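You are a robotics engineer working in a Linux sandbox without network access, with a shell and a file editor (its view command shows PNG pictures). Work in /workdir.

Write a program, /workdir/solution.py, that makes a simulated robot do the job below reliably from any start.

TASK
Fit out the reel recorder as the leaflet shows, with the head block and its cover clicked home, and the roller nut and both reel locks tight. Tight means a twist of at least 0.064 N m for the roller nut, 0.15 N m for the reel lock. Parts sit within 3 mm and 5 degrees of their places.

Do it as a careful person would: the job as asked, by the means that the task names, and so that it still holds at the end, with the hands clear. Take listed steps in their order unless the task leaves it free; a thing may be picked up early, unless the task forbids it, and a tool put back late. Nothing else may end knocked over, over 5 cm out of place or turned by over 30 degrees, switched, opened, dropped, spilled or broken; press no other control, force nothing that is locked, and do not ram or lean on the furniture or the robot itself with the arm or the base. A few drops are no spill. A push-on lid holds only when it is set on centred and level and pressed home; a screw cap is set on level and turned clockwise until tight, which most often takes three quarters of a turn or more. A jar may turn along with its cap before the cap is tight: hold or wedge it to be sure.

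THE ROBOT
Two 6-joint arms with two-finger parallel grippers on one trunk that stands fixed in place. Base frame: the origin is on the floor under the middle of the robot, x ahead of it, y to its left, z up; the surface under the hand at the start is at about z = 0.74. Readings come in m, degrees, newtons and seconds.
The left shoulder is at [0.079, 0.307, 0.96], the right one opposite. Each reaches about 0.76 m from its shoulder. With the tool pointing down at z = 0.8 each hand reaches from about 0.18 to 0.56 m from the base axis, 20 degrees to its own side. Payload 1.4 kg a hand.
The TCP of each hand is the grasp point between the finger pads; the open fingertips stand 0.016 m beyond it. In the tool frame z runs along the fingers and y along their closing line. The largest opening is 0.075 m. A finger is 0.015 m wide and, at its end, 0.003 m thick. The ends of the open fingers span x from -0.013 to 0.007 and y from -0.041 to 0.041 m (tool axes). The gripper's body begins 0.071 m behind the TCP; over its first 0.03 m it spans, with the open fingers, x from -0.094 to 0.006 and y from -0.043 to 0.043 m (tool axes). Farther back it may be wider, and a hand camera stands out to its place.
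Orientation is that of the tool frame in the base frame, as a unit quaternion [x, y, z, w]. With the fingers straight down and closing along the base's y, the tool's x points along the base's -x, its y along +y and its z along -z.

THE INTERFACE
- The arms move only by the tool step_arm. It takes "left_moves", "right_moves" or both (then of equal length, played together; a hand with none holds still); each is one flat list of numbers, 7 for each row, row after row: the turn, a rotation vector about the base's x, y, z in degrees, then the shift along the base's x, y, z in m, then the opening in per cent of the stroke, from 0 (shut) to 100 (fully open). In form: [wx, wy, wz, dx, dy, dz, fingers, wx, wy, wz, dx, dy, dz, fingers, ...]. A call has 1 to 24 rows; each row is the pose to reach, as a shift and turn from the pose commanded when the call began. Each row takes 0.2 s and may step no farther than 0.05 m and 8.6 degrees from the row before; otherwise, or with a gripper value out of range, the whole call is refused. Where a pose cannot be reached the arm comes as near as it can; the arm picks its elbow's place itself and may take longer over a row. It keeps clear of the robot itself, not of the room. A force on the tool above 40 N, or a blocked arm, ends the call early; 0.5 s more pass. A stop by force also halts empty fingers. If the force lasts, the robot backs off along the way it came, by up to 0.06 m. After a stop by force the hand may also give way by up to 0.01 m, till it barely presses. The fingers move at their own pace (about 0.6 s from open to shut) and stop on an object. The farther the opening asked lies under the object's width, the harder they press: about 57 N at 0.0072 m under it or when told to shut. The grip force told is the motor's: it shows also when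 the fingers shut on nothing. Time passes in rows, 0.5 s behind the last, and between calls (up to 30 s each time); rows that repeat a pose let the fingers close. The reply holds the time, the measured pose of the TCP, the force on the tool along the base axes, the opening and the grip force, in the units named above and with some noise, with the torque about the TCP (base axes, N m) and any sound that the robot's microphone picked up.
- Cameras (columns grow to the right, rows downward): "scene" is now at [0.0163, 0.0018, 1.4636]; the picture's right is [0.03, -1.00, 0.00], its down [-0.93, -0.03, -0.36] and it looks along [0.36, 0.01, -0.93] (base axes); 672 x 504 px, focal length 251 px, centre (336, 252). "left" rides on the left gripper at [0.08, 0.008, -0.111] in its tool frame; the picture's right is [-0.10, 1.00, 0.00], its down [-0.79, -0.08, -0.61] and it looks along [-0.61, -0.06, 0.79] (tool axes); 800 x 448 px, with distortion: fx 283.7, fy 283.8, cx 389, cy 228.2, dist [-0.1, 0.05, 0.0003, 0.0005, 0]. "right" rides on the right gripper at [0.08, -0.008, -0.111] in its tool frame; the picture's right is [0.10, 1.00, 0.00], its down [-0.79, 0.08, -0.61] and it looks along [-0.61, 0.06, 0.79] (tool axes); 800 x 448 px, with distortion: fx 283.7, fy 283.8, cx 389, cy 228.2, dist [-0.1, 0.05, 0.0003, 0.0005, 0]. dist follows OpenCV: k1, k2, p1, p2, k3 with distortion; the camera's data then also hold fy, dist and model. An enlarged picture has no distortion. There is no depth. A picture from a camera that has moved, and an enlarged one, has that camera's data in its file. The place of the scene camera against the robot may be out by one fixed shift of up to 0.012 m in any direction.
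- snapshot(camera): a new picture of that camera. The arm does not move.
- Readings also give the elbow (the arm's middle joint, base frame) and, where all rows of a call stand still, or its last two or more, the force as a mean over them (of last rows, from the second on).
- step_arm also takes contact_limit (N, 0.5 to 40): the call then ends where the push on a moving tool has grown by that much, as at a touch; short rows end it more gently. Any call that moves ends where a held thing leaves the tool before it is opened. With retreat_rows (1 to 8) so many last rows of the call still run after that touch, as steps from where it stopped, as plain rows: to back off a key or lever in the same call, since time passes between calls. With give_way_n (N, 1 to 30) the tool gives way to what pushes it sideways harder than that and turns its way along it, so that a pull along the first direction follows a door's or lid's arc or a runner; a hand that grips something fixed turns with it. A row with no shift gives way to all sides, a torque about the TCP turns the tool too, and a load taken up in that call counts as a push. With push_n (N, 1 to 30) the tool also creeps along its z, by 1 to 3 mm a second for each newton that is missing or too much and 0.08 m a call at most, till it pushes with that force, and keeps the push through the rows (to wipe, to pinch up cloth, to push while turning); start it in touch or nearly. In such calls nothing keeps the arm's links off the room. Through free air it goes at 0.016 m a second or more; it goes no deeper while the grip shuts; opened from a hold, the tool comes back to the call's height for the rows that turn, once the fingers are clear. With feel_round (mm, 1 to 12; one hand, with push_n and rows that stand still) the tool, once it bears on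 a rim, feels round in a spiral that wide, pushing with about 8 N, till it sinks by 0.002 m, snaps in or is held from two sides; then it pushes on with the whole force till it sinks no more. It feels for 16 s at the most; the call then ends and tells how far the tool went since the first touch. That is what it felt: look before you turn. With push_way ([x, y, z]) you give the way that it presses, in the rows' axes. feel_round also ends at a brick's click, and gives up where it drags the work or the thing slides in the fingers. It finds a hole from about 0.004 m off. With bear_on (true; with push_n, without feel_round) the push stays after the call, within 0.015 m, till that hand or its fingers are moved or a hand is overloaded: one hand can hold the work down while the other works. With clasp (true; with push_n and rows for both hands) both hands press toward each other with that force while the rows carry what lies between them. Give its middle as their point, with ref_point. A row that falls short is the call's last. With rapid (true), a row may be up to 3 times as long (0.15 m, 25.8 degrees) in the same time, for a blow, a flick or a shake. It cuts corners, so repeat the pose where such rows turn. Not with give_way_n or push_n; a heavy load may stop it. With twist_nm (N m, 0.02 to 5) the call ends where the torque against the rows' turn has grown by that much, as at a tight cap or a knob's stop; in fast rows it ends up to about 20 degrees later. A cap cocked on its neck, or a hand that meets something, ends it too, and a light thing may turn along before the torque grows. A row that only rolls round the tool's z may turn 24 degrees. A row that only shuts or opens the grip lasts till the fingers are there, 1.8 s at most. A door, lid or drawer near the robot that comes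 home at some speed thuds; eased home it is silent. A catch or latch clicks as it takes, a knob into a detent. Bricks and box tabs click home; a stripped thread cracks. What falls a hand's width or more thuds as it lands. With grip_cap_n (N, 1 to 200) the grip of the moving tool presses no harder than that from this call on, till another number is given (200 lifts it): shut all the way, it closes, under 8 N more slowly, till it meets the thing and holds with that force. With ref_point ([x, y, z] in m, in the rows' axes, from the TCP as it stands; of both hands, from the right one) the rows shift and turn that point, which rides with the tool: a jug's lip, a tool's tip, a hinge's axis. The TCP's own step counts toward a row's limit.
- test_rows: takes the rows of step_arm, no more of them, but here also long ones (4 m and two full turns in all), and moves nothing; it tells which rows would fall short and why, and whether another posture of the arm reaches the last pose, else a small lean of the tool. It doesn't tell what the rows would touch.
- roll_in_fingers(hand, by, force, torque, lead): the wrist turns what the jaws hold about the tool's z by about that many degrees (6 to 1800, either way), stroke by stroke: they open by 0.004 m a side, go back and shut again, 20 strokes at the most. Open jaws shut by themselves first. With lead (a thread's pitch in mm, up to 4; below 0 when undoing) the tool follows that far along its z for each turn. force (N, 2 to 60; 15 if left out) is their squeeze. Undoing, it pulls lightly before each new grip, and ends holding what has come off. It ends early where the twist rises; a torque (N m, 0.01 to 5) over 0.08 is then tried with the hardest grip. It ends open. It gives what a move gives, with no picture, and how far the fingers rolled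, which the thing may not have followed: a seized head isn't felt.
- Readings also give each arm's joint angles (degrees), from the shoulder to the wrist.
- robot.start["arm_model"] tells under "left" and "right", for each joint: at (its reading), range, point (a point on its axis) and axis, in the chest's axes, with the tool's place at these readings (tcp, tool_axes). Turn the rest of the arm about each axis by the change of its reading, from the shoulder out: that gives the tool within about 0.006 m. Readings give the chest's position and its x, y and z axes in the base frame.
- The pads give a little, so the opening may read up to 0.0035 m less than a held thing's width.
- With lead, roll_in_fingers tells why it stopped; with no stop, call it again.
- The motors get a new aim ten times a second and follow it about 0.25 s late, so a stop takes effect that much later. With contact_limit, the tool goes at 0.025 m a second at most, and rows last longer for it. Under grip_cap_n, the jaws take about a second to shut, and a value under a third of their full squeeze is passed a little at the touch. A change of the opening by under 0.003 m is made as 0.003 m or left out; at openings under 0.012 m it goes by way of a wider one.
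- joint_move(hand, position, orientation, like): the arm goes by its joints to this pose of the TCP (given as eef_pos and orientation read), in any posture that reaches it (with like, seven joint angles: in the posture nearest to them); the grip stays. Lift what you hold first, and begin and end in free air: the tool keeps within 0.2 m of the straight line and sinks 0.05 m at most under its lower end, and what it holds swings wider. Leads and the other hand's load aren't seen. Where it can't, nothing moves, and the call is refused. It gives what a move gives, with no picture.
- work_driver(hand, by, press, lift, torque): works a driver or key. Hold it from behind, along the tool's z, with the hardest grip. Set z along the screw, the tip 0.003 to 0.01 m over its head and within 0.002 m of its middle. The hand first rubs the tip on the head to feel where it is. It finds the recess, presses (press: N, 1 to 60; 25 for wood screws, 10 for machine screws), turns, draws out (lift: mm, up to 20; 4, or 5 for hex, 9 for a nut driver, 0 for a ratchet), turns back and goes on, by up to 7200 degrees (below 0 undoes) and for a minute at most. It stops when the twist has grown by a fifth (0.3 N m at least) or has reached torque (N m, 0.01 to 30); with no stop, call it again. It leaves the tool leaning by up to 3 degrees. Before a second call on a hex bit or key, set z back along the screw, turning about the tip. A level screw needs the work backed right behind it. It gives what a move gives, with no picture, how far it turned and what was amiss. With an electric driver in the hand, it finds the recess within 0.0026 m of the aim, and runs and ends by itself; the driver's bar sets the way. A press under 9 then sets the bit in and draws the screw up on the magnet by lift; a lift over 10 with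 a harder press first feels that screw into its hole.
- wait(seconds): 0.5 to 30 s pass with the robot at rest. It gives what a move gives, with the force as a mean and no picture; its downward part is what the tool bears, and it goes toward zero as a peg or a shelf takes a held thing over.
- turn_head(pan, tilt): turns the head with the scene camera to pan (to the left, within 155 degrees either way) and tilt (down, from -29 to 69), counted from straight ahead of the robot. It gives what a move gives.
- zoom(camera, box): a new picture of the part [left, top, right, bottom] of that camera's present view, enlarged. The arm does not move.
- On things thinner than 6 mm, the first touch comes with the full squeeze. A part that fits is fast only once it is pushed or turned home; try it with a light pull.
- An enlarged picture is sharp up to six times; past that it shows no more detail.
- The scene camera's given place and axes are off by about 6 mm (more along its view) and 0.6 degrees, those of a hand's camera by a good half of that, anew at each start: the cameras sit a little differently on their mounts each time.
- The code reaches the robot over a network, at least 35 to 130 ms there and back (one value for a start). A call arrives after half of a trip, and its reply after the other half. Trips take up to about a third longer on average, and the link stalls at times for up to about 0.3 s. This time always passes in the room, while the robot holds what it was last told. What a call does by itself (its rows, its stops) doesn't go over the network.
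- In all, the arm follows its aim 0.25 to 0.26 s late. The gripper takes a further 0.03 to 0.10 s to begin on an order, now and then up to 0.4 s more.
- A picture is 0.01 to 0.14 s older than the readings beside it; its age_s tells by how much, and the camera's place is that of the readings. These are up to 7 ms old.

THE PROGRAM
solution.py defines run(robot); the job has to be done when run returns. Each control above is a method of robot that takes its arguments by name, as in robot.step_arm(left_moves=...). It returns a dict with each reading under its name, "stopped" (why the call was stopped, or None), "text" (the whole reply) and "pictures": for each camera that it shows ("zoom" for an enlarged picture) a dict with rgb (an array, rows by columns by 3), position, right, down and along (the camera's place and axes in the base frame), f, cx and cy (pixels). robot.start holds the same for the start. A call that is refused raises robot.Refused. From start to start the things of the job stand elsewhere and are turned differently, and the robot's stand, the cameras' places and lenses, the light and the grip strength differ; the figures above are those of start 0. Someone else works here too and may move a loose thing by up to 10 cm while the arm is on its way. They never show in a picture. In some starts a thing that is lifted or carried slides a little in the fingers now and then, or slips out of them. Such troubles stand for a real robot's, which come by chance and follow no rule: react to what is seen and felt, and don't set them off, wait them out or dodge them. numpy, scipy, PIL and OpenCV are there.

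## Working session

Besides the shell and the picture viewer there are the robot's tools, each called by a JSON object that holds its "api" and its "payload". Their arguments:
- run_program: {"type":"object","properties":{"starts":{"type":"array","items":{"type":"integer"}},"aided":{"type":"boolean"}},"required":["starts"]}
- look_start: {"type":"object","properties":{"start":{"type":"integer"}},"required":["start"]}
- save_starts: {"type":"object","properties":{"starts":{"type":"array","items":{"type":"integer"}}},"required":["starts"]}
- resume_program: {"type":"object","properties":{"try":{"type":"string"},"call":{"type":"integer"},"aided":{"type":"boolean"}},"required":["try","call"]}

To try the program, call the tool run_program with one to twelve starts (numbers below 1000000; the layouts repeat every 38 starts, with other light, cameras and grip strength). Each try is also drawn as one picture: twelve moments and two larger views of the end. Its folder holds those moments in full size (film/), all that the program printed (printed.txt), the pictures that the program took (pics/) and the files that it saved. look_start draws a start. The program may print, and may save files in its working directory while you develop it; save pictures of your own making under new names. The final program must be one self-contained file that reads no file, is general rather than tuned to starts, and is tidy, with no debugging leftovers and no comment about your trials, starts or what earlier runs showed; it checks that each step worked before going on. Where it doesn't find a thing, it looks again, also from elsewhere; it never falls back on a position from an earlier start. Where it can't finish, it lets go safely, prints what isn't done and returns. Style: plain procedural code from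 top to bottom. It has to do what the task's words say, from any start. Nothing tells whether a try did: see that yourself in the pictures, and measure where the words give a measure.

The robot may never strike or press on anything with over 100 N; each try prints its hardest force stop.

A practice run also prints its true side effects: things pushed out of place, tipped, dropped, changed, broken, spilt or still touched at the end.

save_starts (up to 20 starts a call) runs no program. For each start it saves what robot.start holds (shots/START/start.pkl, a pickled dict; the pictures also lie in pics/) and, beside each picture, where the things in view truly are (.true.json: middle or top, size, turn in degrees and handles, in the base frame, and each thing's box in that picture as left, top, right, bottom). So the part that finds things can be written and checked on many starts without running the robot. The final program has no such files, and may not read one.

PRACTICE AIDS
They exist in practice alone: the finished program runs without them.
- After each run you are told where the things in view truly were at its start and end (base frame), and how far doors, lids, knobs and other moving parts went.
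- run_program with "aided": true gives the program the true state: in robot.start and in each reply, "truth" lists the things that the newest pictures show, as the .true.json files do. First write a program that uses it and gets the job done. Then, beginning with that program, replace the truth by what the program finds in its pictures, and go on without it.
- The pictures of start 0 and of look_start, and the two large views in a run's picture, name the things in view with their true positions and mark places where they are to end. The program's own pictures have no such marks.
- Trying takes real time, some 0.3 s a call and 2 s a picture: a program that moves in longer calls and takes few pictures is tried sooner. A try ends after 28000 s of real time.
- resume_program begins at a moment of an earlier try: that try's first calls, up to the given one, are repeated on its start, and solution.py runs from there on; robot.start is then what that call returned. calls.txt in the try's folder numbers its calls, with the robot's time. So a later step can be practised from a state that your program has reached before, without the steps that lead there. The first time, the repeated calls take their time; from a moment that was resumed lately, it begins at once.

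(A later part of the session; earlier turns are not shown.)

```bash
cd /workdir && sed -n 1280,1885p solution.py
```

```text
    assign(job, top_view(job, [view] + tiles), parts)


def loose_parts(job):
    return [part for part in job.parts if not part.seated and all(arm.held is not part for arm in job.arms)]


def lookout(job, arm, bearing_angle, distance, height, roll=0.0, pitch=0.0):
    """A picture from a hand that is held this far out from its arm's foot."""
    make_room(job, arm)
    travel(job, arm, upright(*arm.base[:2], job.table + height, bearing_angle) @ shift(distance, 0, 0) @ turn("z", roll) @ turn("y", math.pi - pitch))
    rest(job)
    return look(job, arm)


def find_again(job, part):
    """Looks over the whole table for all loose parts; then with the hands' cameras, also behind the recorder; then on the deck."""
    survey_parts(job, loose_parts(job))
    for arm, angle in itertools.product(job.arms, (0, 25, 50, -30)):
        if part.pose is None:
            view = lookout(job, arm, angle * DEG * (1 if arm.hand == "right" else -1), 0.43, 0.22, pitch=10 * DEG)
            assign(job, top_view(job, [view]), [other for other in loose_parts(job) if other.pose is None], view.hand)
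    if part.pose is None:
        view = scene_view(job)
        deck = enlarge(job, "scene", view, apply(job.recorder, rectangle(0, 0, 0.153, 0.111, 0)))
        assign(job, top_view(job, [view, deck]), [part], on_deck=True)
    return part.pose is not None


def calibrate_arms(job):
    """Shows the deck to each hand from several sides; all that the head has seen then moves with the recorder."""
    before = job.recorder
    job.surveyed, job.sightings, job.calibration[:3] = np.array([*before[:2, 3], heading(before)]), [], 0
    for arm in job.arms:
        toward = job.recorder[:2, 3] - arm.base[:2]
        for nearer, roll, pitch in ((0, 0, 0), (0.06, 60, 0), (0, -50, 10), (0.03, 0, 25), (0.08, 0, 10), (0.03, 30, 10), (0.03, -25, 0)):
            if sum(sighting[0] is arm for sighting in job.sightings) < 4:
                view = lookout(job, arm, math.atan2(toward[1], toward[0]), min(norm(toward) - 0.03, 0.42) - nearer, 0.18, roll * DEG, pitch * DEG)
                if not arm.held:
                    fit_mount(arm, view)
                    view.pose = tool_pose(arm) @ arm.mount
                fit = sight_deck(job, view, 0.035, held_blockers(arm))
                if fit:
                    calibrate(job, arm, view, fit)
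    change = job.recorder @ inv(before)
    job.scene_fix, job.leaflet = change @ job.scene_fix, change @ job.leaflet
    return all(any(sighting[0] is arm for sighting in job.sightings) for arm in job.arms)


def follow_recorder(job):
    """Looks from the head whether the recorder has been moved, and if so measures it anew."""
    seen = find_recorder(job, scene_view(job))
    if seen is not None and (norm((seen - job.recorder)[:2, 3]) > 0.006 or abs(wrap(heading(seen) - heading(job.recorder))) > 2 * DEG):
        job.recorder = upright(*seen[:2, 3], job.table + DECK_HEIGHT, heading(seen))
        calibrate_arms(job)


def inspect_deck(job):
    """Looks from the head whether the fitted parts are all still on their seats; one that is not counts as undone."""
    view = scene_view(job)
    close = enlarge(job, "scene", view, apply(job.recorder, rectangle(0, 0, 0.153, 0.111, 0)))
    deck = refine([close], deck_shape(job), inv(view.pose) @ job.recorder, [0.01, 0.01, 0.008, 0.01, 0.01, 0.05], (), (6, 4, 2.5, 1.5, 1, 0.6))
    for part in job.parts:
        if part.done and deck.share > 0.5:
            others = placed(deck_shape(job, part), deck.pose, True)
            fit = refine([close], plain_shape(part.kind), deck.pose @ part.seat, [0.001] * 3 + [0.01] * 3, others, (1, 0.6, 0.4))
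            part.done = fit.share > 0.5 or fit.count < 12


# ---------------------------------------------------------------- taking a part up and setting it down

def held_blockers(arm):
    return placed(plain_shape(arm.held.kind), inv(arm.mount) @ arm.holding, True) if arm.held else []


def see_lying(job, arm, part, reach):
    """Measures a loose part from the hand above it.

    A reel is known by its outline alone, even in the hand's shadow, and is sought at every turn and at several heights.
    """
    rest(job)
    kind, view = part.kind, look(job, arm)
    close = enlarge(job, arm.hand, view, apply(part.pose, box_corners(kind, reach + 0.004)))
    blockers, guess = view.hand + placed(furniture(job), inv(view.pose)), inv(view.pose) @ part.pose
    yaws = DEG * (np.arange(-90, 90, 5) if kind.reel else np.arange(-9, 10, 3) if kind.period else np.zeros(1))
    flips = (0, math.pi) if kind.period > math.pi else (0,)
    fits, spread = [], [0.01, 0.01, 0.004, 0.015, 0.015, 0.06]
    for rise in (0, -0.004, 0.004, -0.008, 0.008) if kind.reel else (0,):
        if all(fit.share < 0.8 for fit in fits):
            fits += [fit_part(close, kind, guess @ upright(0, 0, rise, flip), spread, blockers, reach, yaws) for flip in flips]
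    fit = max(fits, key=lambda each: each.share)
    match = likeness(top_colour(close, kind, fit.pose), top_view(job, [view], 0.006).table, kind.colour)
    pose = view.pose @ fit.pose
    afloat = min(abs(pose[2, 3] - job.table), abs(pose[2, 3] - job.recorder[2, 3])) > 0.018
    if afloat or fit.share < (0.5 if match > 0.02 else 0.6 if kind.reel else 0.8):
        return False
    part.pose = upright(*pose[:3, 3], heading(pose))
    return True


def see_held(job, arm, view):
    """Measures how the part lies in the fingers; looks farther round if it has slid."""
    kind = arm.held.kind
    close = enlarge(job, arm.hand, view, apply(held_pose(arm), box_corners(kind, 0.008)))
    guess, spread = inv(arm.mount) @ arm.holding, [0.003] * 3 + [0.05] * 3
    fit = fit_part(close, kind, guess, spread, view.hand, 0.003)
    if fit.share < 0.7:
        yaws = np.arange(-30, 31, 6) * DEG if kind.reel else (0.0,)
        for tip in (-20, -10, 0, 10, 20):
            other = fit_part(close, kind, inv(arm.mount) @ turn("y", tip * DEG) @ arm.holding, spread, view.hand, 0.01, yaws)
            fit = max(fit, other, key=lambda each: each.share - 0.05 * (each is other))
    if fit.share > 0.45:
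        arm.holding = arm.mount @ fit.pose
    return fit.share > 0.45


def take_hold(job, arm, pose, hold, force):
    """Closes the fingers on a part that stands at this pose; tells whether they have it by its whole width."""
    arm.hold = hold
    straight(job, arm, pose @ hold.tool, 0.008)
    if (tool_pose(arm) - pose @ hold.tool)[2, 3] > BLOCKED:
        return False
    settle(job, arm, pose, inv(hold.tool), (0.0015, 0.0018, 1.5 * DEG, hold.slack), tries=3)
    arm.holding = inv(hold.tool)
    arm.holding[[0, 2], 3] = (inv(tool_pose(arm)) @ pose)[[0, 2], 3]
    grip(job, arm, 0, grip_cap_n=force)
    return abs(arm.opening - hold.width) < 0.003


def let_go(job, arm, rise=0.035):
    arm.held = None
    grip(job, arm, max(arm.hold.opening, arm.opening + 0.008))
    take_bearings(job, arm)
    straight(job, arm, shift(0, 0, rise) @ tool_pose(arm), 0.012)
    rest(job)


def look_closer(job, arm, part, tool, reach):
    """Measures a part that is to be reached with this tool pose; if it does not show, its place becomes unknown."""
    if see_lying(job, arm, part, reach):
        return True
    avoid(job, arm, tool)
    job.false_leads.append(part.pose[:2, 3])
    part.pose = None
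    return False


def pick_up(job, part, plan):
    """Takes a part from the table.  Where it is not found, or is lost, its place becomes unknown."""
    arm, hold, part.pose = plan.arm, plan.hold, plan.pose
    tool = part.pose @ hold.tool
    make_room(job, arm)
    arm.fingers = 100 * hold.opening / STROKE
    if not travel(job, arm, shift(0, 0, 0.05) @ tool):
        avoid(job, arm, tool)
        return False
    for reach in (0.025, 0.005):
        if not look_closer(job, arm, part, tool, reach) or abs(wrap(heading(part.pose) - heading(plan.pose))) > 30 * DEG:
            return False
        if angles_for(arm, part.pose @ hold.tool)[2] < min(22 * DEG, angles_for(arm, tool)[2] - 4 * DEG):
            return False
        if reach > 0.01:
            above = shift(0, 0, part.kind.height - part.kind.low + 0.005) @ part.pose
            straight(job, arm, above @ hold.tool)
            settle(job, arm, above, inv(hold.tool), (0.002, 0.003, 1.5 * DEG, hold.slack))
    lying, part.pose = part.pose, None
    if take_hold(job, arm, lying, hold, 30):
        arm.held, arm.source = part, lying[:2, 3]
        straight(job, arm, shift(0, 0, 0.025) @ tool_pose(arm))
        rest(job)
        if has_part(arm):
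            if see_held(job, arm, look(job, arm)):
                return True
            straight(job, arm, shift(0, 0, -0.025) @ tool_pose(arm))
    avoid(job, arm, tool)
    let_go(job, arm)
    return False


def drag(job, part, plan):
    """Draws a part over the table with the shut fingers as a hook."""
    arm, tips = plan.arm, shift(0, 0, 0.016)

    def tools():
        return drag_tools(arm, part, plan.stop, plan.style[None])[:, 0]

    def over(height):
        first = tools()[0]
        return shift(0, 0, (part.pose - first @ tips)[2, 3] + part.kind.height + height) @ first

    make_room(job, arm)
    arm.fingers = 0.0
    send(job, arm, [arm.aim] * 4, grip_cap_n=10)
    travel(job, arm, over(0.04))
    for reach, height in ((0.02, 0.015), (0.006, 0.006)):
        if not look_closer(job, arm, part, tools()[0], reach):
            return
        straight(job, arm, over(height), 0.008)
    settle(job, arm, over(0.006) @ tips, tips, (0.0015, 0.004, 4 * DEG, 5 * DEG), tries=4)
    straight(job, arm, tools()[0], 0.003, down=0.5)
    path, back = tools(), (part.pose - plan.stop)[:2, 3]
    if (tool_pose(arm) - path[0])[2, 3] < BLOCKED:
        follow(job, arm, within_reach(arm, path, LEAST_BEND / 2), 0.005, down=1.0)
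        part.pose = plan.stop
    straight(job, arm, shift(*back / norm(back) * 0.004, 0.05) @ tool_pose(arm), 0.01)
    avoid(job, arm, path[0])
    if not see_lying(job, arm, part, 0.03):
        part.pose = None


def set_down(job, arm, spot):
    """Stands the held part on the table."""
    part = arm.held
    travel(job, arm, shift(0, 0, 0.02) @ spot @ inv(arm.holding))
    rest(job)
    if has_part(arm):
        see_held(job, arm, look(job, arm))
        straight(job, arm, shift(0, 0, -0.004) @ spot @ inv(arm.holding), 0.005, down=1.5)
        press(job, arm, arm.angles, 0)
        part.pose = upright(*held_pose(arm)[:2, 3], job.table, heading(held_pose(arm)))
    let_go(job, arm)


def put_back(job, arm):
    """Stands the held part near where it came from, at a spot and turn that leave the hand room."""
    if not has_part(arm):
        let_go(job, arm)
        return
    spots = np.concatenate([look_alikes(shift(*spot), 30 * DEG) for spot in free_spots(job, arm.held, 0.04, True)])
    costs = pose_costs(job, arm, spots @ inv(arm.holding), arm.hold.opening, obstacles(job, arm.held), 0.03)
    set_down(job, arm, spots[(np.minimum(costs, 1e4) + 10 * norm(spots[:, :2, 3] - arm.source, axis=1)).argmin()])


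# ---------------------------------------------------------------- putting a part on its pin

def press_home(job, arm, part, seat, least=14):
    """Slides the held part down its pin and presses it on, harder and harder; tells whether it got down or clicked."""
    goal = shift(0, 0, THREAD_TURNS * part.lead) @ seat
    goal = goal @ turn("z", heading(inv(goal) @ held_pose(arm)) * part.kind.round) @ inv(arm.holding)
    straight(job, arm, goal, 0.004, down=2)
    angles = within_reach(arm, goal, LEAST_BEND / 2)
    if part.clicks:
        arm.fingers = 0.0
        send(job, arm, [arm.aim] * 3, grip_cap_n=200)
    for force in (6,) if part.lead else (8, 14, 20, 26, 32, 38, 44):
        finished = part.clicks and job.clicked or press(job, arm, angles, force)
        short = (tool_pose(arm) - goal)[2, 3] + GIVE * force
        home = job.clicked if part.clicks else short < 0.0025 if part.lead else short < 0.004 and force >= least
        if home or not finished:
            break
    press(job, arm, (angles + arm.angles) / 2 if home else arm.angles, 0)
    rest(job)
    return job.clicked if part.clicks else home


def see_seat(job, arm, view, seat, reach=0.0):
    """Places the seat by the deck in this picture, which also goes into the calibration if it was searched for."""
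    fit = sight_deck(job, view, reach, held_blockers(arm), seat.pose @ inv(seat.on_deck))
    if fit and reach:
        calibrate(job, arm, view, fit)
    if fit:
        seat.pose = view.pose @ fit.pose @ seat.on_deck
    return fit is not None


def over_seat(part, seat, height):
    """The part's pose so high over its pin, and over the head block where it is to cover that."""
    return shift(0, 0, max(part.pin, BLOCK_TOP) - part.seat[2, 3] + height) @ seat.pose


def choose_seat(job, arm, part):
    """The held part's seat, turned as suits the arm; None if the arm cannot get the part there."""
    poses, unlike = seat_options(job, part)
    things, tools = obstacles(job, part), poses @ inv(arm.holding)
    costs = np.minimum(pose_costs(job, arm, tools, arm.hold.opening, things, 0.035),
                       pose_costs(job, arm, poses @ arm.hold.tool, arm.hold.opening, things, 0.035) + 2)
    costs += unlike + 1.2 * np.cos(angles_for(arm, tools)[:, 5]) ** 2 * (not part.kind.period)
    pose = poses[costs.argmin()]
    seat = SimpleNamespace(pose=pose, on_deck=inv(job.recorder) @ pose, rise=part.pin - part.seat[2, 3], tried=[], drift=np.zeros(2))
    return seat if costs.min() < np.inf else None


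def bring_over_seat(job, arm, part):
    """Carries the part to above its pin and gives its seat; None if the part is lost or the deck does not show."""
    for _ in range(2):
        seat = choose_seat(job, arm, part)
        make_room(job, arm)
        if seat is None or not travel(job, arm, over_seat(part, seat, 0.025) @ inv(arm.holding)):
            return None
        rest(job)
        view = look(job, arm)
        if not has_part(arm) or not see_held(job, arm, view):
            return None
        if see_seat(job, arm, view, seat, 0.015):
            return seat
        avoid(job, arm, seat.pose @ inv(arm.holding))
        follow_recorder(job)
    return None


def dip(job, arm, seat, spot, allowed):
    """Lines the part up by sight and lowers it onto the pin with the shoulder alone, which keeps the other joints' play out of it."""
    slope = jacobian(arm, arm.angles, held_pose(arm)[:3, 3])[:3, 1]
    slant, top = slope[:2] / slope[2], shift(*spot, seat.rise)
    for attempt in range(5):
        limits = (allowed * (1 + attempt / 6), 0.0017, 1.2 * DEG, arm.hold.slack / 2)
        if not settle(job, arm, shift(*slant * HOVER, HOVER) @ seat.pose @ top, arm.holding, limits, slant, 3) and attempt:
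            break
        see_seat(job, arm, look(job, arm), seat)
    drop = (held_pose(arm) - seat.pose @ top)[2, 3] + 0.002
    follow(job, arm, [arm.angles - [0, drop / slope[2], 0, 0, 0, 0]], 0.003)
    press(job, arm, arm.angles, 4)


def see_contact(job, arm, seat):
    """Where the held part's foot is, counted from the top of the pin; None if it has slid in the fingers."""
    view, before = look(job, arm), arm.holding
    see_seat(job, arm, view, seat)
    see_held(job, arm, view)
    old, new = (apply(inv(arm.mount) @ holding, [0, 0, arm.held.kind.height]) for holding in (before, arm.holding))
    if not has_part(arm) or norm(np.cross(old, new)) / norm(old) > 0.0007:
        return None
    arm.holding = before
    return (inv(seat.pose) @ held_pose(arm))[:3, 3] - [0, 0, seat.rise]


def lift_off(job, arm, seat, height):
    """Raises the held part straight up to this height over the top of the pin."""
    straight(job, arm, shift(0, 0, max(0.0, (seat.pose - held_pose(arm))[2, 3] + seat.rise + height)) @ tool_pose(arm), 0.006)


def likeliest_spot(seat, ray):
    """Where the pin most likely is, after the spots tried in vain; sight is least sure along the camera's ray."""
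    ticks = np.arange(-4, 4.1, 0.25) * MM
    spots = np.stack(np.meshgrid(ticks, ticks), -1).reshape(-1, 2)
    along = (ray @ seat.pose[:3, :2]) / ray[2]
    doubt = 0.0007 ** 2 * np.eye(2) + 0.0005 ** 2 * np.outer(along, along)
    chance = (1 + (spots @ inv(doubt) * spots).sum(1) / 6) ** -4
    for tried in seat.tried:
        chance *= 1 - 0.9 * np.exp(-(norm(spots - tried, axis=1) / 0.001) ** 4)
    return spots[chance.argmax()]


def find_pin(job, arm, part, seat):
    """Gets the part started on its pin.

    One camera tells poorly how far off the held part is, so the part is first stood on the
    pin's top beside its hole: there its height, and with that its distance, is known.
    """
    dip(job, arm, seat, (0.004, 0), 0.001)
    foot = see_contact(job, arm, seat)
    if foot is None or abs(foot[2] - 0.001) > 0.005:
        return foot is not None and foot[2] < 0 and norm(foot[:2]) < 0.005
    ray = (held_pose(arm) - tool_pose(arm) @ arm.mount)[:3, 3]
    arm.holding = inv(tool_pose(arm)) @ shift(*-ray * foot[2] / ray[2]) @ held_pose(arm)
    for _ in range(5):
        spot = likeliest_spot(seat, ray)
        lift_off(job, arm, seat, HOVER)
        dip(job, arm, seat, spot - seat.drift, 0.0005)
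        foot = see_contact(job, arm, seat)
        if foot is not None and foot[2] > -0.002 and norm(foot[:2] - spot) < 0.0012:
            press(job, arm, arm.angles, 20 if part.clicks else 10)
            press(job, arm, arm.angles, 0)
            if part.clicks and job.clicked:
                return True
            foot = see_contact(job, arm, seat)
        if foot is None or foot[2] < -0.002:
            return foot is not None and norm(foot[:2]) < 0.004
        seat.tried.append(foot[:2])
        seat.drift = np.clip(seat.drift + 0.5 * (foot[:2] - spot), -0.003, 0.003)
    return False


def put_on(job, arm, part):
    """Gets the held part onto its pin and presses it down; one that leaves the fingers there may be on it too."""
    seat = bring_over_seat(job, arm, part)
    if seat is None:
        return False
    part.seat, part.home = seat.on_deck, False
    straight(job, arm, over_seat(part, seat, 0.008) @ inv(arm.holding), 0.008)
    settle(job, arm, over_seat(part, seat, 0.008), arm.holding, (0.0015, 0.003, 1.5 * DEG, arm.hold.slack), tries=3)
    see_seat(job, arm, look(job, arm), seat)
    for _ in range(2):
        job.clicked = False
        straight(job, arm, seat.pose @ shift(0, 0, seat.rise + 0.007) @ inv(arm.holding), 0.005)
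        if find_pin(job, arm, part, seat):
            part.home = press_home(job, arm, part, seat.pose)
            if part.home or (not part.lead and (held_pose(arm) - seat.pose)[2, 3] < seat.rise - 0.003):
                part.seat = part.seat @ turn("z", heading(inv(seat.pose) @ held_pose(arm)) * part.kind.round)
                return True
        lift_off(job, arm, seat, 0.007)
        if not has_part(arm) or not see_held(job, arm, look(job, arm)):
            break
    avoid(job, arm, tool_pose(arm))
    lift_off(job, arm, seat, 0.035)
    return not has_part(arm)


def see_fitted(job, arm, part):
    """Where a part that was let go stands against its seat, and where the seat is; None if it is not on its pin."""
    view, rise = look(job, arm), part.pin - part.seat[2, 3]
    seat = inv(view.pose) @ job.recorder @ part.seat
    part.seated = False
    others = placed(deck_shape(job), inv(view.pose) @ job.recorder, True)
    deck = sight_deck(job, view, 0.01, placed(plain_shape(part.kind), seat @ shift(0, 0, THREAD_TURNS * part.lead / 2), True))
    seat, play = (deck.pose @ part.seat, 0.0003) if deck else (seat, 0.002)
    close = enlarge(job, arm.hand, view, apply(view.pose @ seat, box_corners(part.kind, 0.012)))
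    fits = []
    for play in (play, 0.003):
        spread = [play, play, 0.004, 0.02, 0.02, 0.1 if part.kind.period else 1e-4]
        fits += [refine([close], part.kind.shape, seat @ shift(0, 0, height), spread, view.hand + others, (4, 3, 2, 1.5, 1, 0.6, 0.4))
                 for height in np.arange(0, rise + 0.001, 0.0025)]
        fit = max(fits, key=lambda each: each.share)
        if fit.share > 0.55:
            break
    part.seated = fit.share > 0.4
    return SimpleNamespace(seat=view.pose @ seat, height=np.clip((inv(seat) @ fit.pose)[2, 3], 0, rise)) if part.seated else None


def check_fitted(job, arm, part):
    """Looks for a part on its pin from where the hand is, and then from other sides."""
    seen = see_fitted(job, arm, part)
    for _ in range(2):
        if seen is None:
            avoid(job, arm, tool_pose(arm))
            tools = look_alikes(job.recorder @ part.seat, 0) @ arm.hold.tool
            tool = tools[pose_costs(job, arm, tools, arm.hold.opening, obstacles(job, part), 0.035).argmin()]
            travel(job, arm, shift(0, 0, 0.04) @ tool)
            rest(job)
            seen = see_fitted(job, arm, part)
    return seen


def press_again(job, part, plan):
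    """Takes hold of a part that is not home, and presses it harder."""
    arm = plan.arm
    make_room(job, arm)
    arm.hold, arm.fingers = plan.hold, 100 * plan.hold.opening / STROKE
    travel(job, arm, shift(0, 0, 0.035) @ job.recorder @ part.seat @ plan.turned @ plan.hold.tool)
    rest(job)
    seen = see_fitted(job, arm, part)
    if seen and take_hold(job, arm, seen.seat @ shift(0, 0, seen.height) @ plan.turned, plan.hold, 30):
        part.home = press_home(job, arm, part, seen.seat @ plan.turned, 20)
    if not part.home:
        avoid(job, arm, tool_pose(arm))
    let_go(job, arm)


# ---------------------------------------------------------------- screwing

def swing(job, arm, axis, tool, first, last, drop=0.0, **options):
    """Turns the tool round an upright axis from one heading to another."""
    shares = np.linspace(0, 1, int(abs(first - last) / (5 * DEG)) + 2)[1:]
    poses = np.array([shift(0, 0, -drop * share) @ axis @ turn("z", first + (last - first) * share) @ tool for share in shares])
    return follow(job, arm, within_reach(arm, poses, LEAST_BEND / 2), **options)


def stroke(job, arm, part, plan, axis):
    """Turns the gripped nut as far as the wrist or the twist allows, and lets go of it; gives the angle and whether the twist ended it."""
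    tool, middle = plan.hold.tool, plan.first - plan.span / 2
    begin = middle + wrap(heading(inv(axis) @ tool_pose(arm) @ inv(tool)) - middle)
    swing(job, arm, axis, tool, begin, plan.first - plan.span, part.lead * plan.span / (2 * math.pi), down=2, twist_nm=1.5 * part.torque)
    end = middle + wrap(heading(inv(axis) @ tool_pose(arm) @ inv(tool)) - middle)
    stalled = "torque" in (job.reply["stopped"] or "")
    grip(job, arm, plan.hold.opening - 0.004)
    take_bearings(job, arm)
    swing(job, arm, axis, tool, end, plan.first)
    return begin - end, stalled


def screw_down(job, part):
    """Turns a nut down stroke by stroke, till fresh grips cannot turn it with well over the twist asked for.

    The twist also rises by chance, so the more of the thread is left, the more stalls in a row it takes.
    """
    plan = plan_strokes(job, part)
    if plan is None:
        return False
    arm, thread, stalls = plan.arm, THREAD_TURNS * 2 * math.pi, 0
    make_room(job, arm)
    arm.hold, arm.fingers = plan.hold, 100 * plan.hold.opening / STROKE
    travel(job, arm, job.recorder @ part.seat @ shift(0, 0, 0.035) @ turn("z", plan.first) @ plan.hold.tool)
    rest(job)
    seen = check_fitted(job, arm, part)
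    if seen is None:
        return False
    foot, tight = upright(*seen.seat[:3, 3], heading(seen.seat)), False
    travel(job, arm, foot @ shift(0, 0, 0.035) @ turn("z", plan.first) @ plan.hold.tool)
    for _ in range(int(1.3 * thread / plan.span) + 8):
        axis = foot @ shift(0, 0, 0.0015 + part.lead * max(0.0, thread - part.turned) / (2 * math.pi))
        if tight or not take_hold(job, arm, axis @ turn("z", plan.first), plan.hold, 25):
            break
        angle, stalled = stroke(job, arm, part, plan, axis)
        part.turned += angle
        stalls = stalled * (1 + stalls * (angle < 35 * DEG))
        tight = stalls >= (2 if part.turned > thread - 10 * DEG else 3 if part.turned > thread - 160 * DEG else 5)
    if not tight:
        avoid(job, arm, tool_pose(arm))
    let_go(job, arm)
    seen = check_fitted(job, arm, part)
    return tight and seen is not None and (part.turned > 0.9 * thread or seen.height < 0.003)


# ---------------------------------------------------------------- the job

def set_up(robot):
    job = SimpleNamespace(robot=robot, reply=robot.start, arms=[make_arm(robot.start, hand) for hand in HANDS], table=TABLE_HEIGHT,
                          recorder=None, leaflet=None, scene_fix=np.eye(4), calibration=np.zeros(21), clicked=False, poor_views=[], false_leads=[])
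    job.parts = [SimpleNamespace(name=name, kind=KINDS[name], seat=shift(*np.array(seat) * MM), pin=pin * MM, lead=lead * MM, torque=torque,
                                 clicks=name.startswith("head"), pose=None, seated=False, home=False, turned=0.0, done=False)
                 for name, seat, pin, lead, torque in STEPS]
    for arm in job.arms:
        fit_mount(arm, prepare(robot.start["pictures"][arm.hand]))
    return job


def choose_twin(job, part):
    """Of two like parts, takes for this seat the one that makes both moves easier."""
    twin = next((other for other in loose_parts(job) if other is not part and other.kind is part.kind and other.pose is not None), None)
    if twin:
        before = plan_move(job, part).cost + plan_move(job, twin).cost
        part.pose, twin.pose = twin.pose, part.pose
        if plan_move(job, part).cost + plan_move(job, twin).cost > before:
            part.pose, twin.pose = twin.pose, part.pose


def bring(job, part):
    """One go at getting a part onto its pin; gives the arm that did it."""
    choose_twin(job, part)
    plan = plan_move(job, part)
    if not np.isfinite(plan.cost):
        part.pose = None
    elif plan.hold is None:
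        drag(job, part, plan)
    elif not pick_up(job, part, plan):
        return None
    elif plan.stop is not None:
        set_down(job, plan.arm, plan.stop)
    elif put_on(job, plan.arm, part):
        let_go(job, plan.arm)
        return plan.arm
    else:
        put_back(job, plan.arm)
    return None


def make_fast(job, arm, part):
    """Screws a part on its pin tight, or sees to it that it is home."""
    if part.lead:
        part.seated = True
        return any(part.seated and screw_down(job, part) for _ in range(3))
    for attempt in range(4):
        seen = check_fitted(job, arm, part)
        if seen is None or (job.clicked if part.clicks else part.home and (attempt or seen.height < 0.0065)):
            return seen is not None
        plan = plan_press(job, part)
        if attempt == 3 or not np.isfinite(plan.cost):
            break
        press_again(job, part, plan)
        arm = plan.arm
    return False


def install(job, part):
    for _ in range(12):
        if part.pose is None and not find_again(job, part):
            job.false_leads.clear()
            if not find_again(job, part):
                break
        arm = bring(job, part)
        if arm and make_fast(job, arm, part):
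            return True
        if part.seated:
            break
    return False


def do_steps(job):
    if not survey_furniture(job) or not calibrate_arms(job):
        print("The recorder or its leaflet was not found.")
        return
    survey_parts(job, job.parts)
    corners = [part.pose[:2, 3] for part in job.parts if part.pose is not None]
    job.ground = ConvexHull(np.vstack(corners + [recorder_body(job)[0].points[:, :2]])).equations
    for part in job.parts:
        part.done = install(job, part)
        if not part.done:
            return


def run(robot):
    job = set_up(robot)
    try:
        do_steps(job)
    except robot.Refused as refusal:
        print(f"The robot refused a call: {refusal}")
    for arm in job.arms:
        if arm.held:
            put_back(job, arm)
        elif has_part(arm):
            let_go(job, arm)
        park(job, arm)
    if any(part.done for part in job.parts):
        inspect_deck(job)
    undone = [part.name for part in job.parts if not part.done]
    print("Not done: " + ", ".join(undone) if undone else "All parts are fitted.")
```

```bash
cd /workdir && cat > tmp/ev39.py <<'EOF'
import glob,re,os
for d in sorted(glob.glob('runs/039_start*')):
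    L=[l.split() for l in open(d+'/calls.txt')]
    jm=[(int(l[0]),float(l[1])) for l in L if l[3]=='joint_move']
    th=[(int(l[0]),float(l[1])) for l in L if l[3]=='turn_head']
    sc=[os.path.basename(f)[:3] for f in sorted(glob.glob(d+'/pics/*scene.png'))]
    print(d,len(L),'calls',L[-1][1],'s |',open(d+'/printed.txt').read().strip())
    print('   joint_move',' '.join('%d@%d'%j for j in jm))
    print('   turn_head ',' '.join('%d@%d'%j for j in th))
    print('   scene pics',' '.join(sc))
EOF
python3 tmp/ev39.py; ls runs/039_start206/pics | head -20; ls runs/039_start206/film; cat runs/039_start206/pics/$(ls runs/039_start206/pics | grep json | sed -n 40p)
```

```text
runs/039_start200 892 calls 1618.1 s | All parts are fitted.
   joint_move 448@752 455@765 463@777 724@1243 732@1259 741@1274 877@1597 883@1606
   turn_head  1@2
   scene pics 000 005 042 952
runs/039_start203 944 calls 1644.6 s | All parts are fitted.
   joint_move 488@798 494@807 554@884 778@1299 786@1315 928@1618 935@1632
   turn_head  1@1
   scene pics 000 005 041 100 628
runs/039_start206 921 calls 1633.5 s | All parts are fitted.
   joint_move 340@456 347@470 477@771 484@785 557@875 744@1253 751@1266 759@1286 832@1395 904@1604 911@1618
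   turn_head  1@1
   scene pics 000 005 041 984
runs/039_start209 988 calls 1870.0 s | All parts are fitted.
   joint_move 352@551 358@562 493@894 500@908 523@943 819@1472 826@1487 834@1500 972@1842 979@1857
   turn_head  1@2
   scene pics 000 005 043 063 104 576
runs/039_start212 1001 calls 1751.1 s | All parts are fitted.
   joint_move 431@603 438@615 583@944 589@953 644@1027 838@1409 845@1423 985@1724 992@1738
   turn_head  1@2
   scene pics 000 005 044 106
runs/039_start215 941 calls 1680.2 s | All parts are fitted.
   joint_move 502@816 509@830 518@847 775@1309 783@1324 791@1337 924@1651 932@1667
   turn_head  1@2
   scene pics 000 005 043 100
runs/039_start218 913 calls 1669.4 s | All parts are fitted.
   joint_move 474@787 481@803 548@892 736@1275 743@1288 752@1303 830@1438 896@1639 903@1653
   turn_head  1@2
   scene pics 000 005 042 975
runs/039_start221 1032 calls 1853.0 s | All parts are fitted.
   joint_move 514@866 521@881 594@991 611@1018 870@1484 877@1499 885@1513 1014@1820 1022@1836
   turn_head  1@2
   scene pics 000 005 043 109 357 669
runs/039_start224 977 calls 1717.7 s | All parts are fitted.
   joint_move 111@175 188@277 532@873 539@883 607@973 811@1355 818@1369 826@1382 960@1690 967@1704
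   turn_head  1@1
   scene pics 000 005 042 103 137
runs/039_start227 953 calls 1648.1 s | All parts are fitted.
   joint_move 509@822 516@836 588@930 785@1296 792@1309 800@1321 935@1617 943@1633
   turn_head  1@1
   scene pics 000 005 041 101 122
runs/039_start230 322 calls 458.6 s | Not done: head cover, pinch roller, roller nut, red reel, blue reel, reel lock, reel lock
   joint_move 232@309 251@329
   turn_head  1@2
   scene pics 000 005 041 270 313 315 357 359
runs/039_start233 1021 calls 1851.2 s | All parts are fitted.
   joint_move 526@883 532@893 540@922 838@1431 845@1446 853@1459 1004@1825 1011@1837
   turn_head  1@1
   scene pics 000 005 041 108
000_left.json
000_left.png
000_right.json
000_right.png
000_scene.json
000_scene.png
005_scene.json
005_scene.png
009_left.json
009_left.png
013_left.json
013_left.png
017_left.json
017_left.png
020_left.json
020_left.png
027_right.json
027_right.png
031_right.json
031_right.png
00_0s.png
01_49s.png
02_105s.png
03_165s.png
04_256s.png
05_398s.png
06_612s.png
07_765s.png
08_943s.png
09_1164s.png
10_1439s.png
11_1634s.png
{"position": [0.2185, 0.0744, 0.959], "right": [-0.6651, 0.7458, 0.0392], "down": [0.6123, 0.5144, 0.6004], "along": [0.4275, 0.4233, -0.7988], "f": 283.7, "cx": 389.0, "cy": 228.2, "fy": 283.8, "dist": [-0.1, 0.05, 0.0003, 0.0005, 0], "model": "radial", "age_s": 0.029}
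```

```bash
cd /workdir && cat tmp/mm.py; sed -n 325,356p runs/039_start206/calls.txt | tr '\n' ';'; echo; ls runs/039_start206/pics | grep png | awk -F_ '$1>=300 && $1<=400' | tr '\n' ' '
```

```text
import sys,glob,cv2,numpy as np,os
run,cols,w=sys.argv[1],int(sys.argv[2]),int(sys.argv[3]); kinds=sys.argv[4].split(',')
lo,hi=map(int,sys.argv[5].split('-'))
fs=[f for f in glob.glob(f'runs/{run}/pics/*.png') if lo<=int(os.path.basename(f).split('_')[0])<=hi and os.path.basename(f).split('_')[1][:-4] in kinds]
fs.sort(key=lambda f:int(os.path.basename(f).split('_')[0]))
h=int(w*0.56); ims=[]
for f in fs:
    im=cv2.imread(f); s=min(w/im.shape[1],h/im.shape[0]); im=cv2.resize(im,None,fx=s,fy=s,interpolation=cv2.INTER_AREA)
    c=np.zeros((h,w,3),np.uint8); c[:im.shape[0],:im.shape[1]]=im[:h,:w]; cv2.putText(c,os.path.basename(f)[:-4],(4,16),0,0.5,(255,0,255),1); ims.append(c)
while len(ims)%cols: ims.append(np.zeros((h,w,3),np.uint8))
cv2.imwrite('tmp/m.png',np.vstack([np.hstack(ims[i:i+cols]) for i in range(0,len(ims),cols)])); print(len(fs))
325 437.1 s step_arm;326 437.2 s snapshot;327 439.2 s step_arm;328 440.8 s step_arm;329 440.9 s snapshot;330 441.4 s zoom;331 443.6 s step_arm;332 445.1 s step_arm;333 446.7 s step_arm;334 448.3 s step_arm;335 449.9 s step_arm;336 451.8 s step_arm;337 453.4 s step_arm;338 454.4 s wait;339 455.6 s step_arm;340 456.4 s joint_move;341 458.2 s step_arm;342 459.2 s wait;343 459.3 s snapshot;344 460.2 s zoom;345 465.1 s step_arm;346 469.3 s step_arm;347 470.1 s joint_move;348 474.1 s step_arm;349 475.2 s wait;350 475.2 s snapshot;351 475.3 s zoom;352 477.1 s step_arm;353 478.2 s wait;354 478.2 s snapshot;355 478.3 s zoom;356 480.3 s step_arm;
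302_right.png 303_zoom.png 313_right.png 314_zoom.png 320_left.png 321_zoom.png 324_left.png 325_zoom.png 331_left.png 333_zoom.png 337_left.png 338_zoom.png 340_left.png 344_left.png 346_left.png 348_left.png 352_left.png 353_zoom.png 358_left.png 360_left.png 363_left.png 365_left.png 369_left.png 370_zoom.png 383_left.png 384_zoom.png 391_right.png 392_zoom.png 395_right.png 396_zoom.png 
```

```bash
cd /workdir && python3 tmp/mm.py 039_start206 4 400 left,right,zoom 337-400
```

```text
20
```

View /workdir/tmp/m.png

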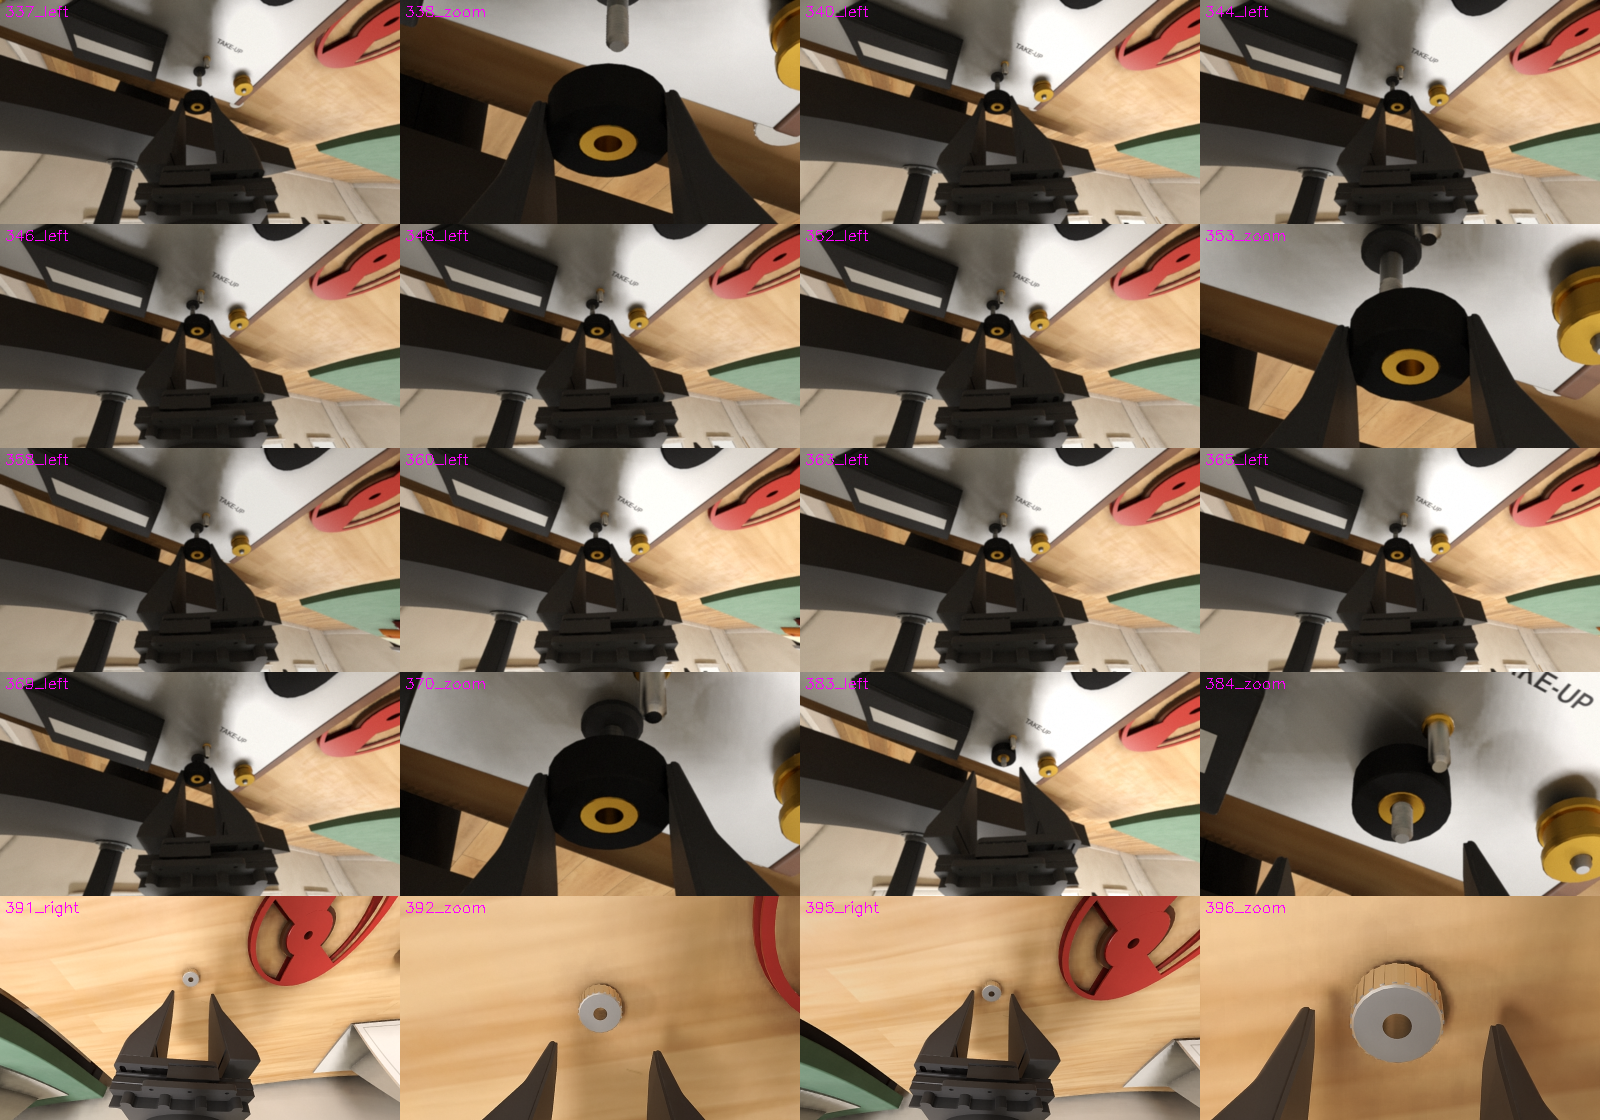

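```bash
cd /workdir && cat > solution.py <<'EOF'
def run(robot):
    print(robot.start["text"])
EOF
sed -n 338,353p runs/039_start209/calls.txt | tr '\n' ';'; echo; sed -n 417,432p runs/039_start212/calls.txt | tr '\n' ';'; echo; sed -n 98,113p runs/039_start224/calls.txt | tr '\n' ';'
```

```text
338 532.5 s step_arm;339 534.2 s step_arm;340 534.4 s snapshot;341 536.5 s step_arm;342 538.4 s step_arm;343 538.5 s snapshot;344 539.2 s zoom;345 541.5 s step_arm;346 543.2 s step_arm;347 544.8 s step_arm;348 546.8 s step_arm;349 548.5 s step_arm;350 549.6 s wait;351 550.9 s step_arm;352 551.8 s joint_move;353 553.6 s step_arm;
417 585.5 s snapshot;418 587.6 s step_arm;419 587.7 s snapshot;420 589.9 s step_arm;421 591.5 s step_arm;422 591.6 s snapshot;423 592.1 s zoom;424 594.3 s step_arm;425 595.9 s step_arm;426 597.5 s step_arm;427 598.7 s step_arm;428 600.3 s step_arm;429 601.4 s wait;430 602.6 s step_arm;431 603.4 s joint_move;432 605.2 s step_arm;
98 160.8 s wait;99 160.9 s snapshot;100 161.0 s zoom;101 162.9 s step_arm;102 164.5 s step_arm;103 165.6 s wait;104 165.7 s snapshot;105 165.8 s zoom;106 168.1 s step_arm;107 169.8 s step_arm;108 172.2 s step_arm;109 173.3 s wait;110 174.9 s step_arm;111 175.7 s joint_move;112 177.5 s step_arm;113 178.6 s wait;
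```

{"api": "resume_program", "payload": {"try": "039_start206", "call": 336}}

```text
start 206: the program ran to its end; ended at 452 s after 0 calls; force stops 1, the hardest at 64 N; side effects: rec deck is still touched; rec pinch is still touched; picture: runs/041_start206/film.png
truly, at the start (base frame, m): reel recorder middle [0.35, 0.022, 0.79], turned -85.0 degrees; guide roller middle [0.343, 0.392, 0.748], turned -1.0 degrees; guide roller middle [0.557, -0.162, 0.748], turned 158.0 degrees; rubber pinch roller middle [0.548, 0.489, 0.746], turned 83.0 degrees; red tape reel middle [0.423, -0.238, 0.746], turned -76.0 degrees; empty blue reel middle [0.393, 0.282, 0.746], turned -173.0 degrees; head block middle [0.538, 0.365, 0.749], turned 42.0 degrees; head cover middle [0.354, -0.468, 0.756], turned -109.0 degrees; roller nut middle [0.454, -0.376, 0.747], turned -172.0 degrees; reel lock middle [0.267, 0.238, 0.749], turned 93.0 degrees; reel lock middle [0.21, -0.18, 0.749], turned -32.0 degrees
truly, at the end (base frame, m): reel recorder middle [0.35, 0.022, 0.79], turned -85.0 degrees; guide roller middle [0.278, 0.133, 0.822], turned 34.0 degrees; guide roller middle [0.297, -0.099, 0.822], turned -104.0 degrees; rubber pinch roller middle [0.281, -0.044, 0.82], turned -71.0 degrees; red tape reel middle [0.423, -0.238, 0.746], turned -76.0 degrees; empty blue reel middle [0.393, 0.282, 0.746], turned -173.0 degrees; head block middle [0.281, 0.045, 0.826], turned -86.0 degrees; head cover middle [0.282, 0.045, 0.826], turned 95.0 degrees; roller nut middle [0.454, -0.376, 0.747], turned -172.0 degrees; reel lock middle [0.267, 0.238, 0.749], turned 93.0 degrees; reel lock middle [0.21, -0.18, 0.749], turned -32.0 degrees; recorder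 leaflet middle [0.692, 0.115, 0.873], turned -90.0 degrees
clock: 451.8
left_eef_pos: [0.2856, -0.0449, 0.8298]
left_orientation: [0.941, 0.299, -0.153, 0.036]
left_ft_force: [-0.5, 1.2, 4.0]
left_mean force: [1.97, -2.77, 38.66]
left_ft_torque: [-0.16, -0.18, 0.0]
left_opening: 0.0272
left_grip_force: 29.2
left_joint angles: [55.4, 38.0, 0.0, 87.2, 55.9, 71.9, -89.5]
left_elbow: [0.1641, 0.1499, 1.168]
right_eef_pos: [0.1228, -0.5089, 0.9904]
right_orientation: [0.633, 0.774, 0.013, 0.007]
right_ft_force: [0.3, -0.6, 0.2]
right_mean force: [0.58, -2.29, 0.98]
right_ft_torque: [-0.01, 0.0, 0.03]
right_opening: 0.0591
right_grip_force: 0.0
right_joint angles: [-75.3, -2.0, 0.0, 104.3, 77.9, 88.2, 3.3]
right_elbow: [0.063, -0.3098, 1.2239]
left joints allow a turn about the tool's z of: [20.0, -210.0]
chest position: [-0.0001, -0.0001, 0.9602]
chest axes: [[1.0, 0.0, 0.0001], [0.0, 1.0, 0.0], [-0.0001, 0.0, 1.0]]
head pan, tilt: [6.9, 57.9]
stops so far: 1, the hardest at 64 N
stopped in row 5 (left hand): the force on the tool passed its limit at 64 N (the readings are from after the stop); the commanded pose is now the measured one
```

{"api": "resume_program", "payload": {"try": "039_start209", "call": 348}}

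```text
start 209: the program ran to its end; ended at 547 s after 0 calls; force stops 1, the hardest at 41 N; side effects: rec deck is still touched; rec pinch is still touched; picture: runs/042_start209/film.png
truly, at the start (base frame, m): reel recorder middle [0.406, 0.183, 0.79], turned -91.0 degrees; guide roller middle [0.604, 0.613, 0.748], turned 54.0 degrees; guide roller middle [0.352, -0.189, 0.748], turned 109.0 degrees; rubber pinch roller middle [0.483, 0.405, 0.746], turned 111.0 degrees; red tape reel middle [0.334, -0.076, 0.746], turned -8.0 degrees; empty blue reel middle [0.339, 0.443, 0.746], turned -106.0 degrees; head block middle [0.569, 0.274, 0.749], turned -150.0 degrees; head cover middle [0.555, -0.084, 0.756], turned 18.0 degrees; roller nut middle [0.535, -0.157, 0.747], turned 133.0 degrees; reel lock middle [0.495, 0.641, 0.749], turned -172.0 degrees; reel lock middle [0.431, -0.265, 0.749], turned -170.0 degrees
truly, at the end (base frame, m): reel recorder middle [0.406, 0.183, 0.79], turned -91.0 degrees; guide roller middle [0.346, 0.3, 0.822], turned -124.0 degrees; guide roller middle [0.343, 0.068, 0.822], turned 67.0 degrees; rubber pinch roller middle [0.331, 0.124, 0.82], turned 101.0 degrees; red tape reel middle [0.334, -0.076, 0.746], turned -8.0 degrees; empty blue reel middle [0.339, 0.443, 0.746], turned -106.0 degrees; head cover middle [0.341, 0.212, 0.826], turned 89.0 degrees; roller nut middle [0.535, -0.157, 0.747], turned 133.0 degrees; reel lock middle [0.495, 0.641, 0.749], turned -172.0 degrees; reel lock middle [0.431, -0.265, 0.749], turned -170.0 degrees; recorder leaflet middle [0.756, 0.196, 0.873], turned -88.0 degrees
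clock: 546.8
left_eef_pos: [0.3277, 0.1236, 0.8257]
left_orientation: [-0.231, 0.973, 0.014, -0.015]
left_ft_force: [1.6, -0.7, 1.5]
left_mean force: [1.56, -0.47, 25.48]
left_ft_torque: [-0.07, -0.16, -0.02]
left_opening: 0.0272
left_grip_force: 27.1
left_joint angles: [27.1, 26.7, 0.0, 108.3, 47.3, 90.1, 53.9]
left_elbow: [0.1838, 0.237, 1.1959]
right_eef_pos: [0.1201, -0.5107, 0.9894]
right_orientation: [0.6, 0.8, 0.005, 0.009]
right_ft_force: [0.2, 0.1, 0.3]
right_mean force: [0.51, -2.16, 0.35]
right_ft_torque: [-0.02, -0.01, 0.02]
right_opening: 0.0592
right_grip_force: 0.0
right_joint angles: [-74.7, -2.4, 0.0, 104.7, 77.2, 88.9, -1.0]
right_elbow: [0.0622, -0.3091, 1.224]
left joints allow a turn about the tool's z of: [180.0, -60.0]
chest position: [-0.0, 0.0, 0.96]
chest axes: [[1.0, 0.0, 0.0], [0.0, 1.0, 0.0], [0.0, 0.0, 1.0]]
head pan, tilt: [6.9, 57.9]
stops so far: 1, the hardest at 41 N
stopped in row 5 (left hand): the force on the tool passed its limit at 41 N (the readings are from after the stop); the commanded pose is now the measured one
```

{"api": "resume_program", "payload": {"try": "039_start212", "call": 427}}

```text
start 212: the program ran to its end; ended at 599 s after 0 calls; force stops 1, the hardest at 49 N; side effects: rec deck is still touched; rec pinch is still touched; picture: runs/043_start212/film.png
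truly, at the start (base frame, m): reel recorder middle [0.398, 0.06, 0.79], turned -15.0 degrees; guide roller middle [0.488, 0.505, 0.748], turned -93.0 degrees; guide roller middle [0.378, -0.169, 0.748], turned 14.0 degrees; rubber pinch roller middle [0.518, 0.42, 0.746], turned 102.0 degrees; red tape reel middle [0.502, -0.188, 0.746], turned -85.0 degrees; empty blue reel middle [0.481, 0.31, 0.746], turned -86.0 degrees; head block middle [0.647, 0.464, 0.749], turned 29.0 degrees; head cover middle [0.428, -0.335, 0.756], turned 82.0 degrees; roller nut middle [0.584, -0.309, 0.747], turned -127.0 degrees; reel lock middle [0.662, 0.309, 0.749], turned 22.0 degrees; reel lock middle [0.369, -0.415, 0.749], turned -129.0 degrees
truly, at the end (base frame, m): reel recorder middle [0.398, 0.06, 0.79], turned -15.0 degrees; guide roller middle [0.27, 0.03, 0.822], turned -16.0 degrees; guide roller middle [0.495, -0.029, 0.822], turned -13.0 degrees; rubber pinch roller middle [0.437, -0.026, 0.82], turned 10.0 degrees; red tape reel middle [0.502, -0.188, 0.746], turned -85.0 degrees; empty blue reel middle [0.481, 0.31, 0.746], turned -86.0 degrees; head block middle [0.354, 0.003, 0.826], turned -15.0 degrees; head cover middle [0.355, 0.003, 0.826], turned 165.0 degrees; roller nut middle [0.584, -0.309, 0.747], turned -127.0 degrees; reel lock middle [0.662, 0.309, 0.749], turned 22.0 degrees; reel lock middle [0.369, -0.415, 0.749], turned -129.0 degrees; recorder leaflet middle [0.762, -0.012, 0.873], turned -91.0 degrees
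clock: 598.7
left_eef_pos: [0.4337, -0.0286, 0.8311]
left_orientation: [0.608, 0.785, -0.08, 0.089]
left_ft_force: [3.6, -3.2, 1.3]
left_ft_torque: [0.07, -0.14, 0.02]
left_opening: 0.0282
left_grip_force: 26.4
left_joint angles: [41.3, 55.6, 0.0, 55.7, 57.8, 81.5, -33.5]
left_elbow: [0.2389, 0.1431, 1.109]
right_eef_pos: [0.112, -0.5066, 0.9875]
right_orientation: [0.635, 0.773, 0.001, -0.013]
right_ft_force: [0.6, 0.0, 1.1]
right_ft_torque: [-0.02, -0.02, 0.04]
right_opening: 0.0592
right_grip_force: 0.1
right_joint angles: [-75.9, -2.2, 0.0, 105.3, 78.1, 90.7, 2.9]
right_elbow: [0.0622, -0.3098, 1.224]
left joints allow a turn about the tool's z of: [80.0, -150.0]
chest position: [-0.0002, -0.0001, 0.9601]
chest axes: [[1.0, 0.0, 0.0001], [0.0, 1.0, 0.0], [-0.0001, 0.0, 1.0]]
head pan, tilt: [6.9, 58.0]
stops so far: 1, the hardest at 49 N
stopped in row 4 (left hand): the force on the tool passed its limit at 49 N (the readings are from after the stop); the commanded pose is now the measured one
```

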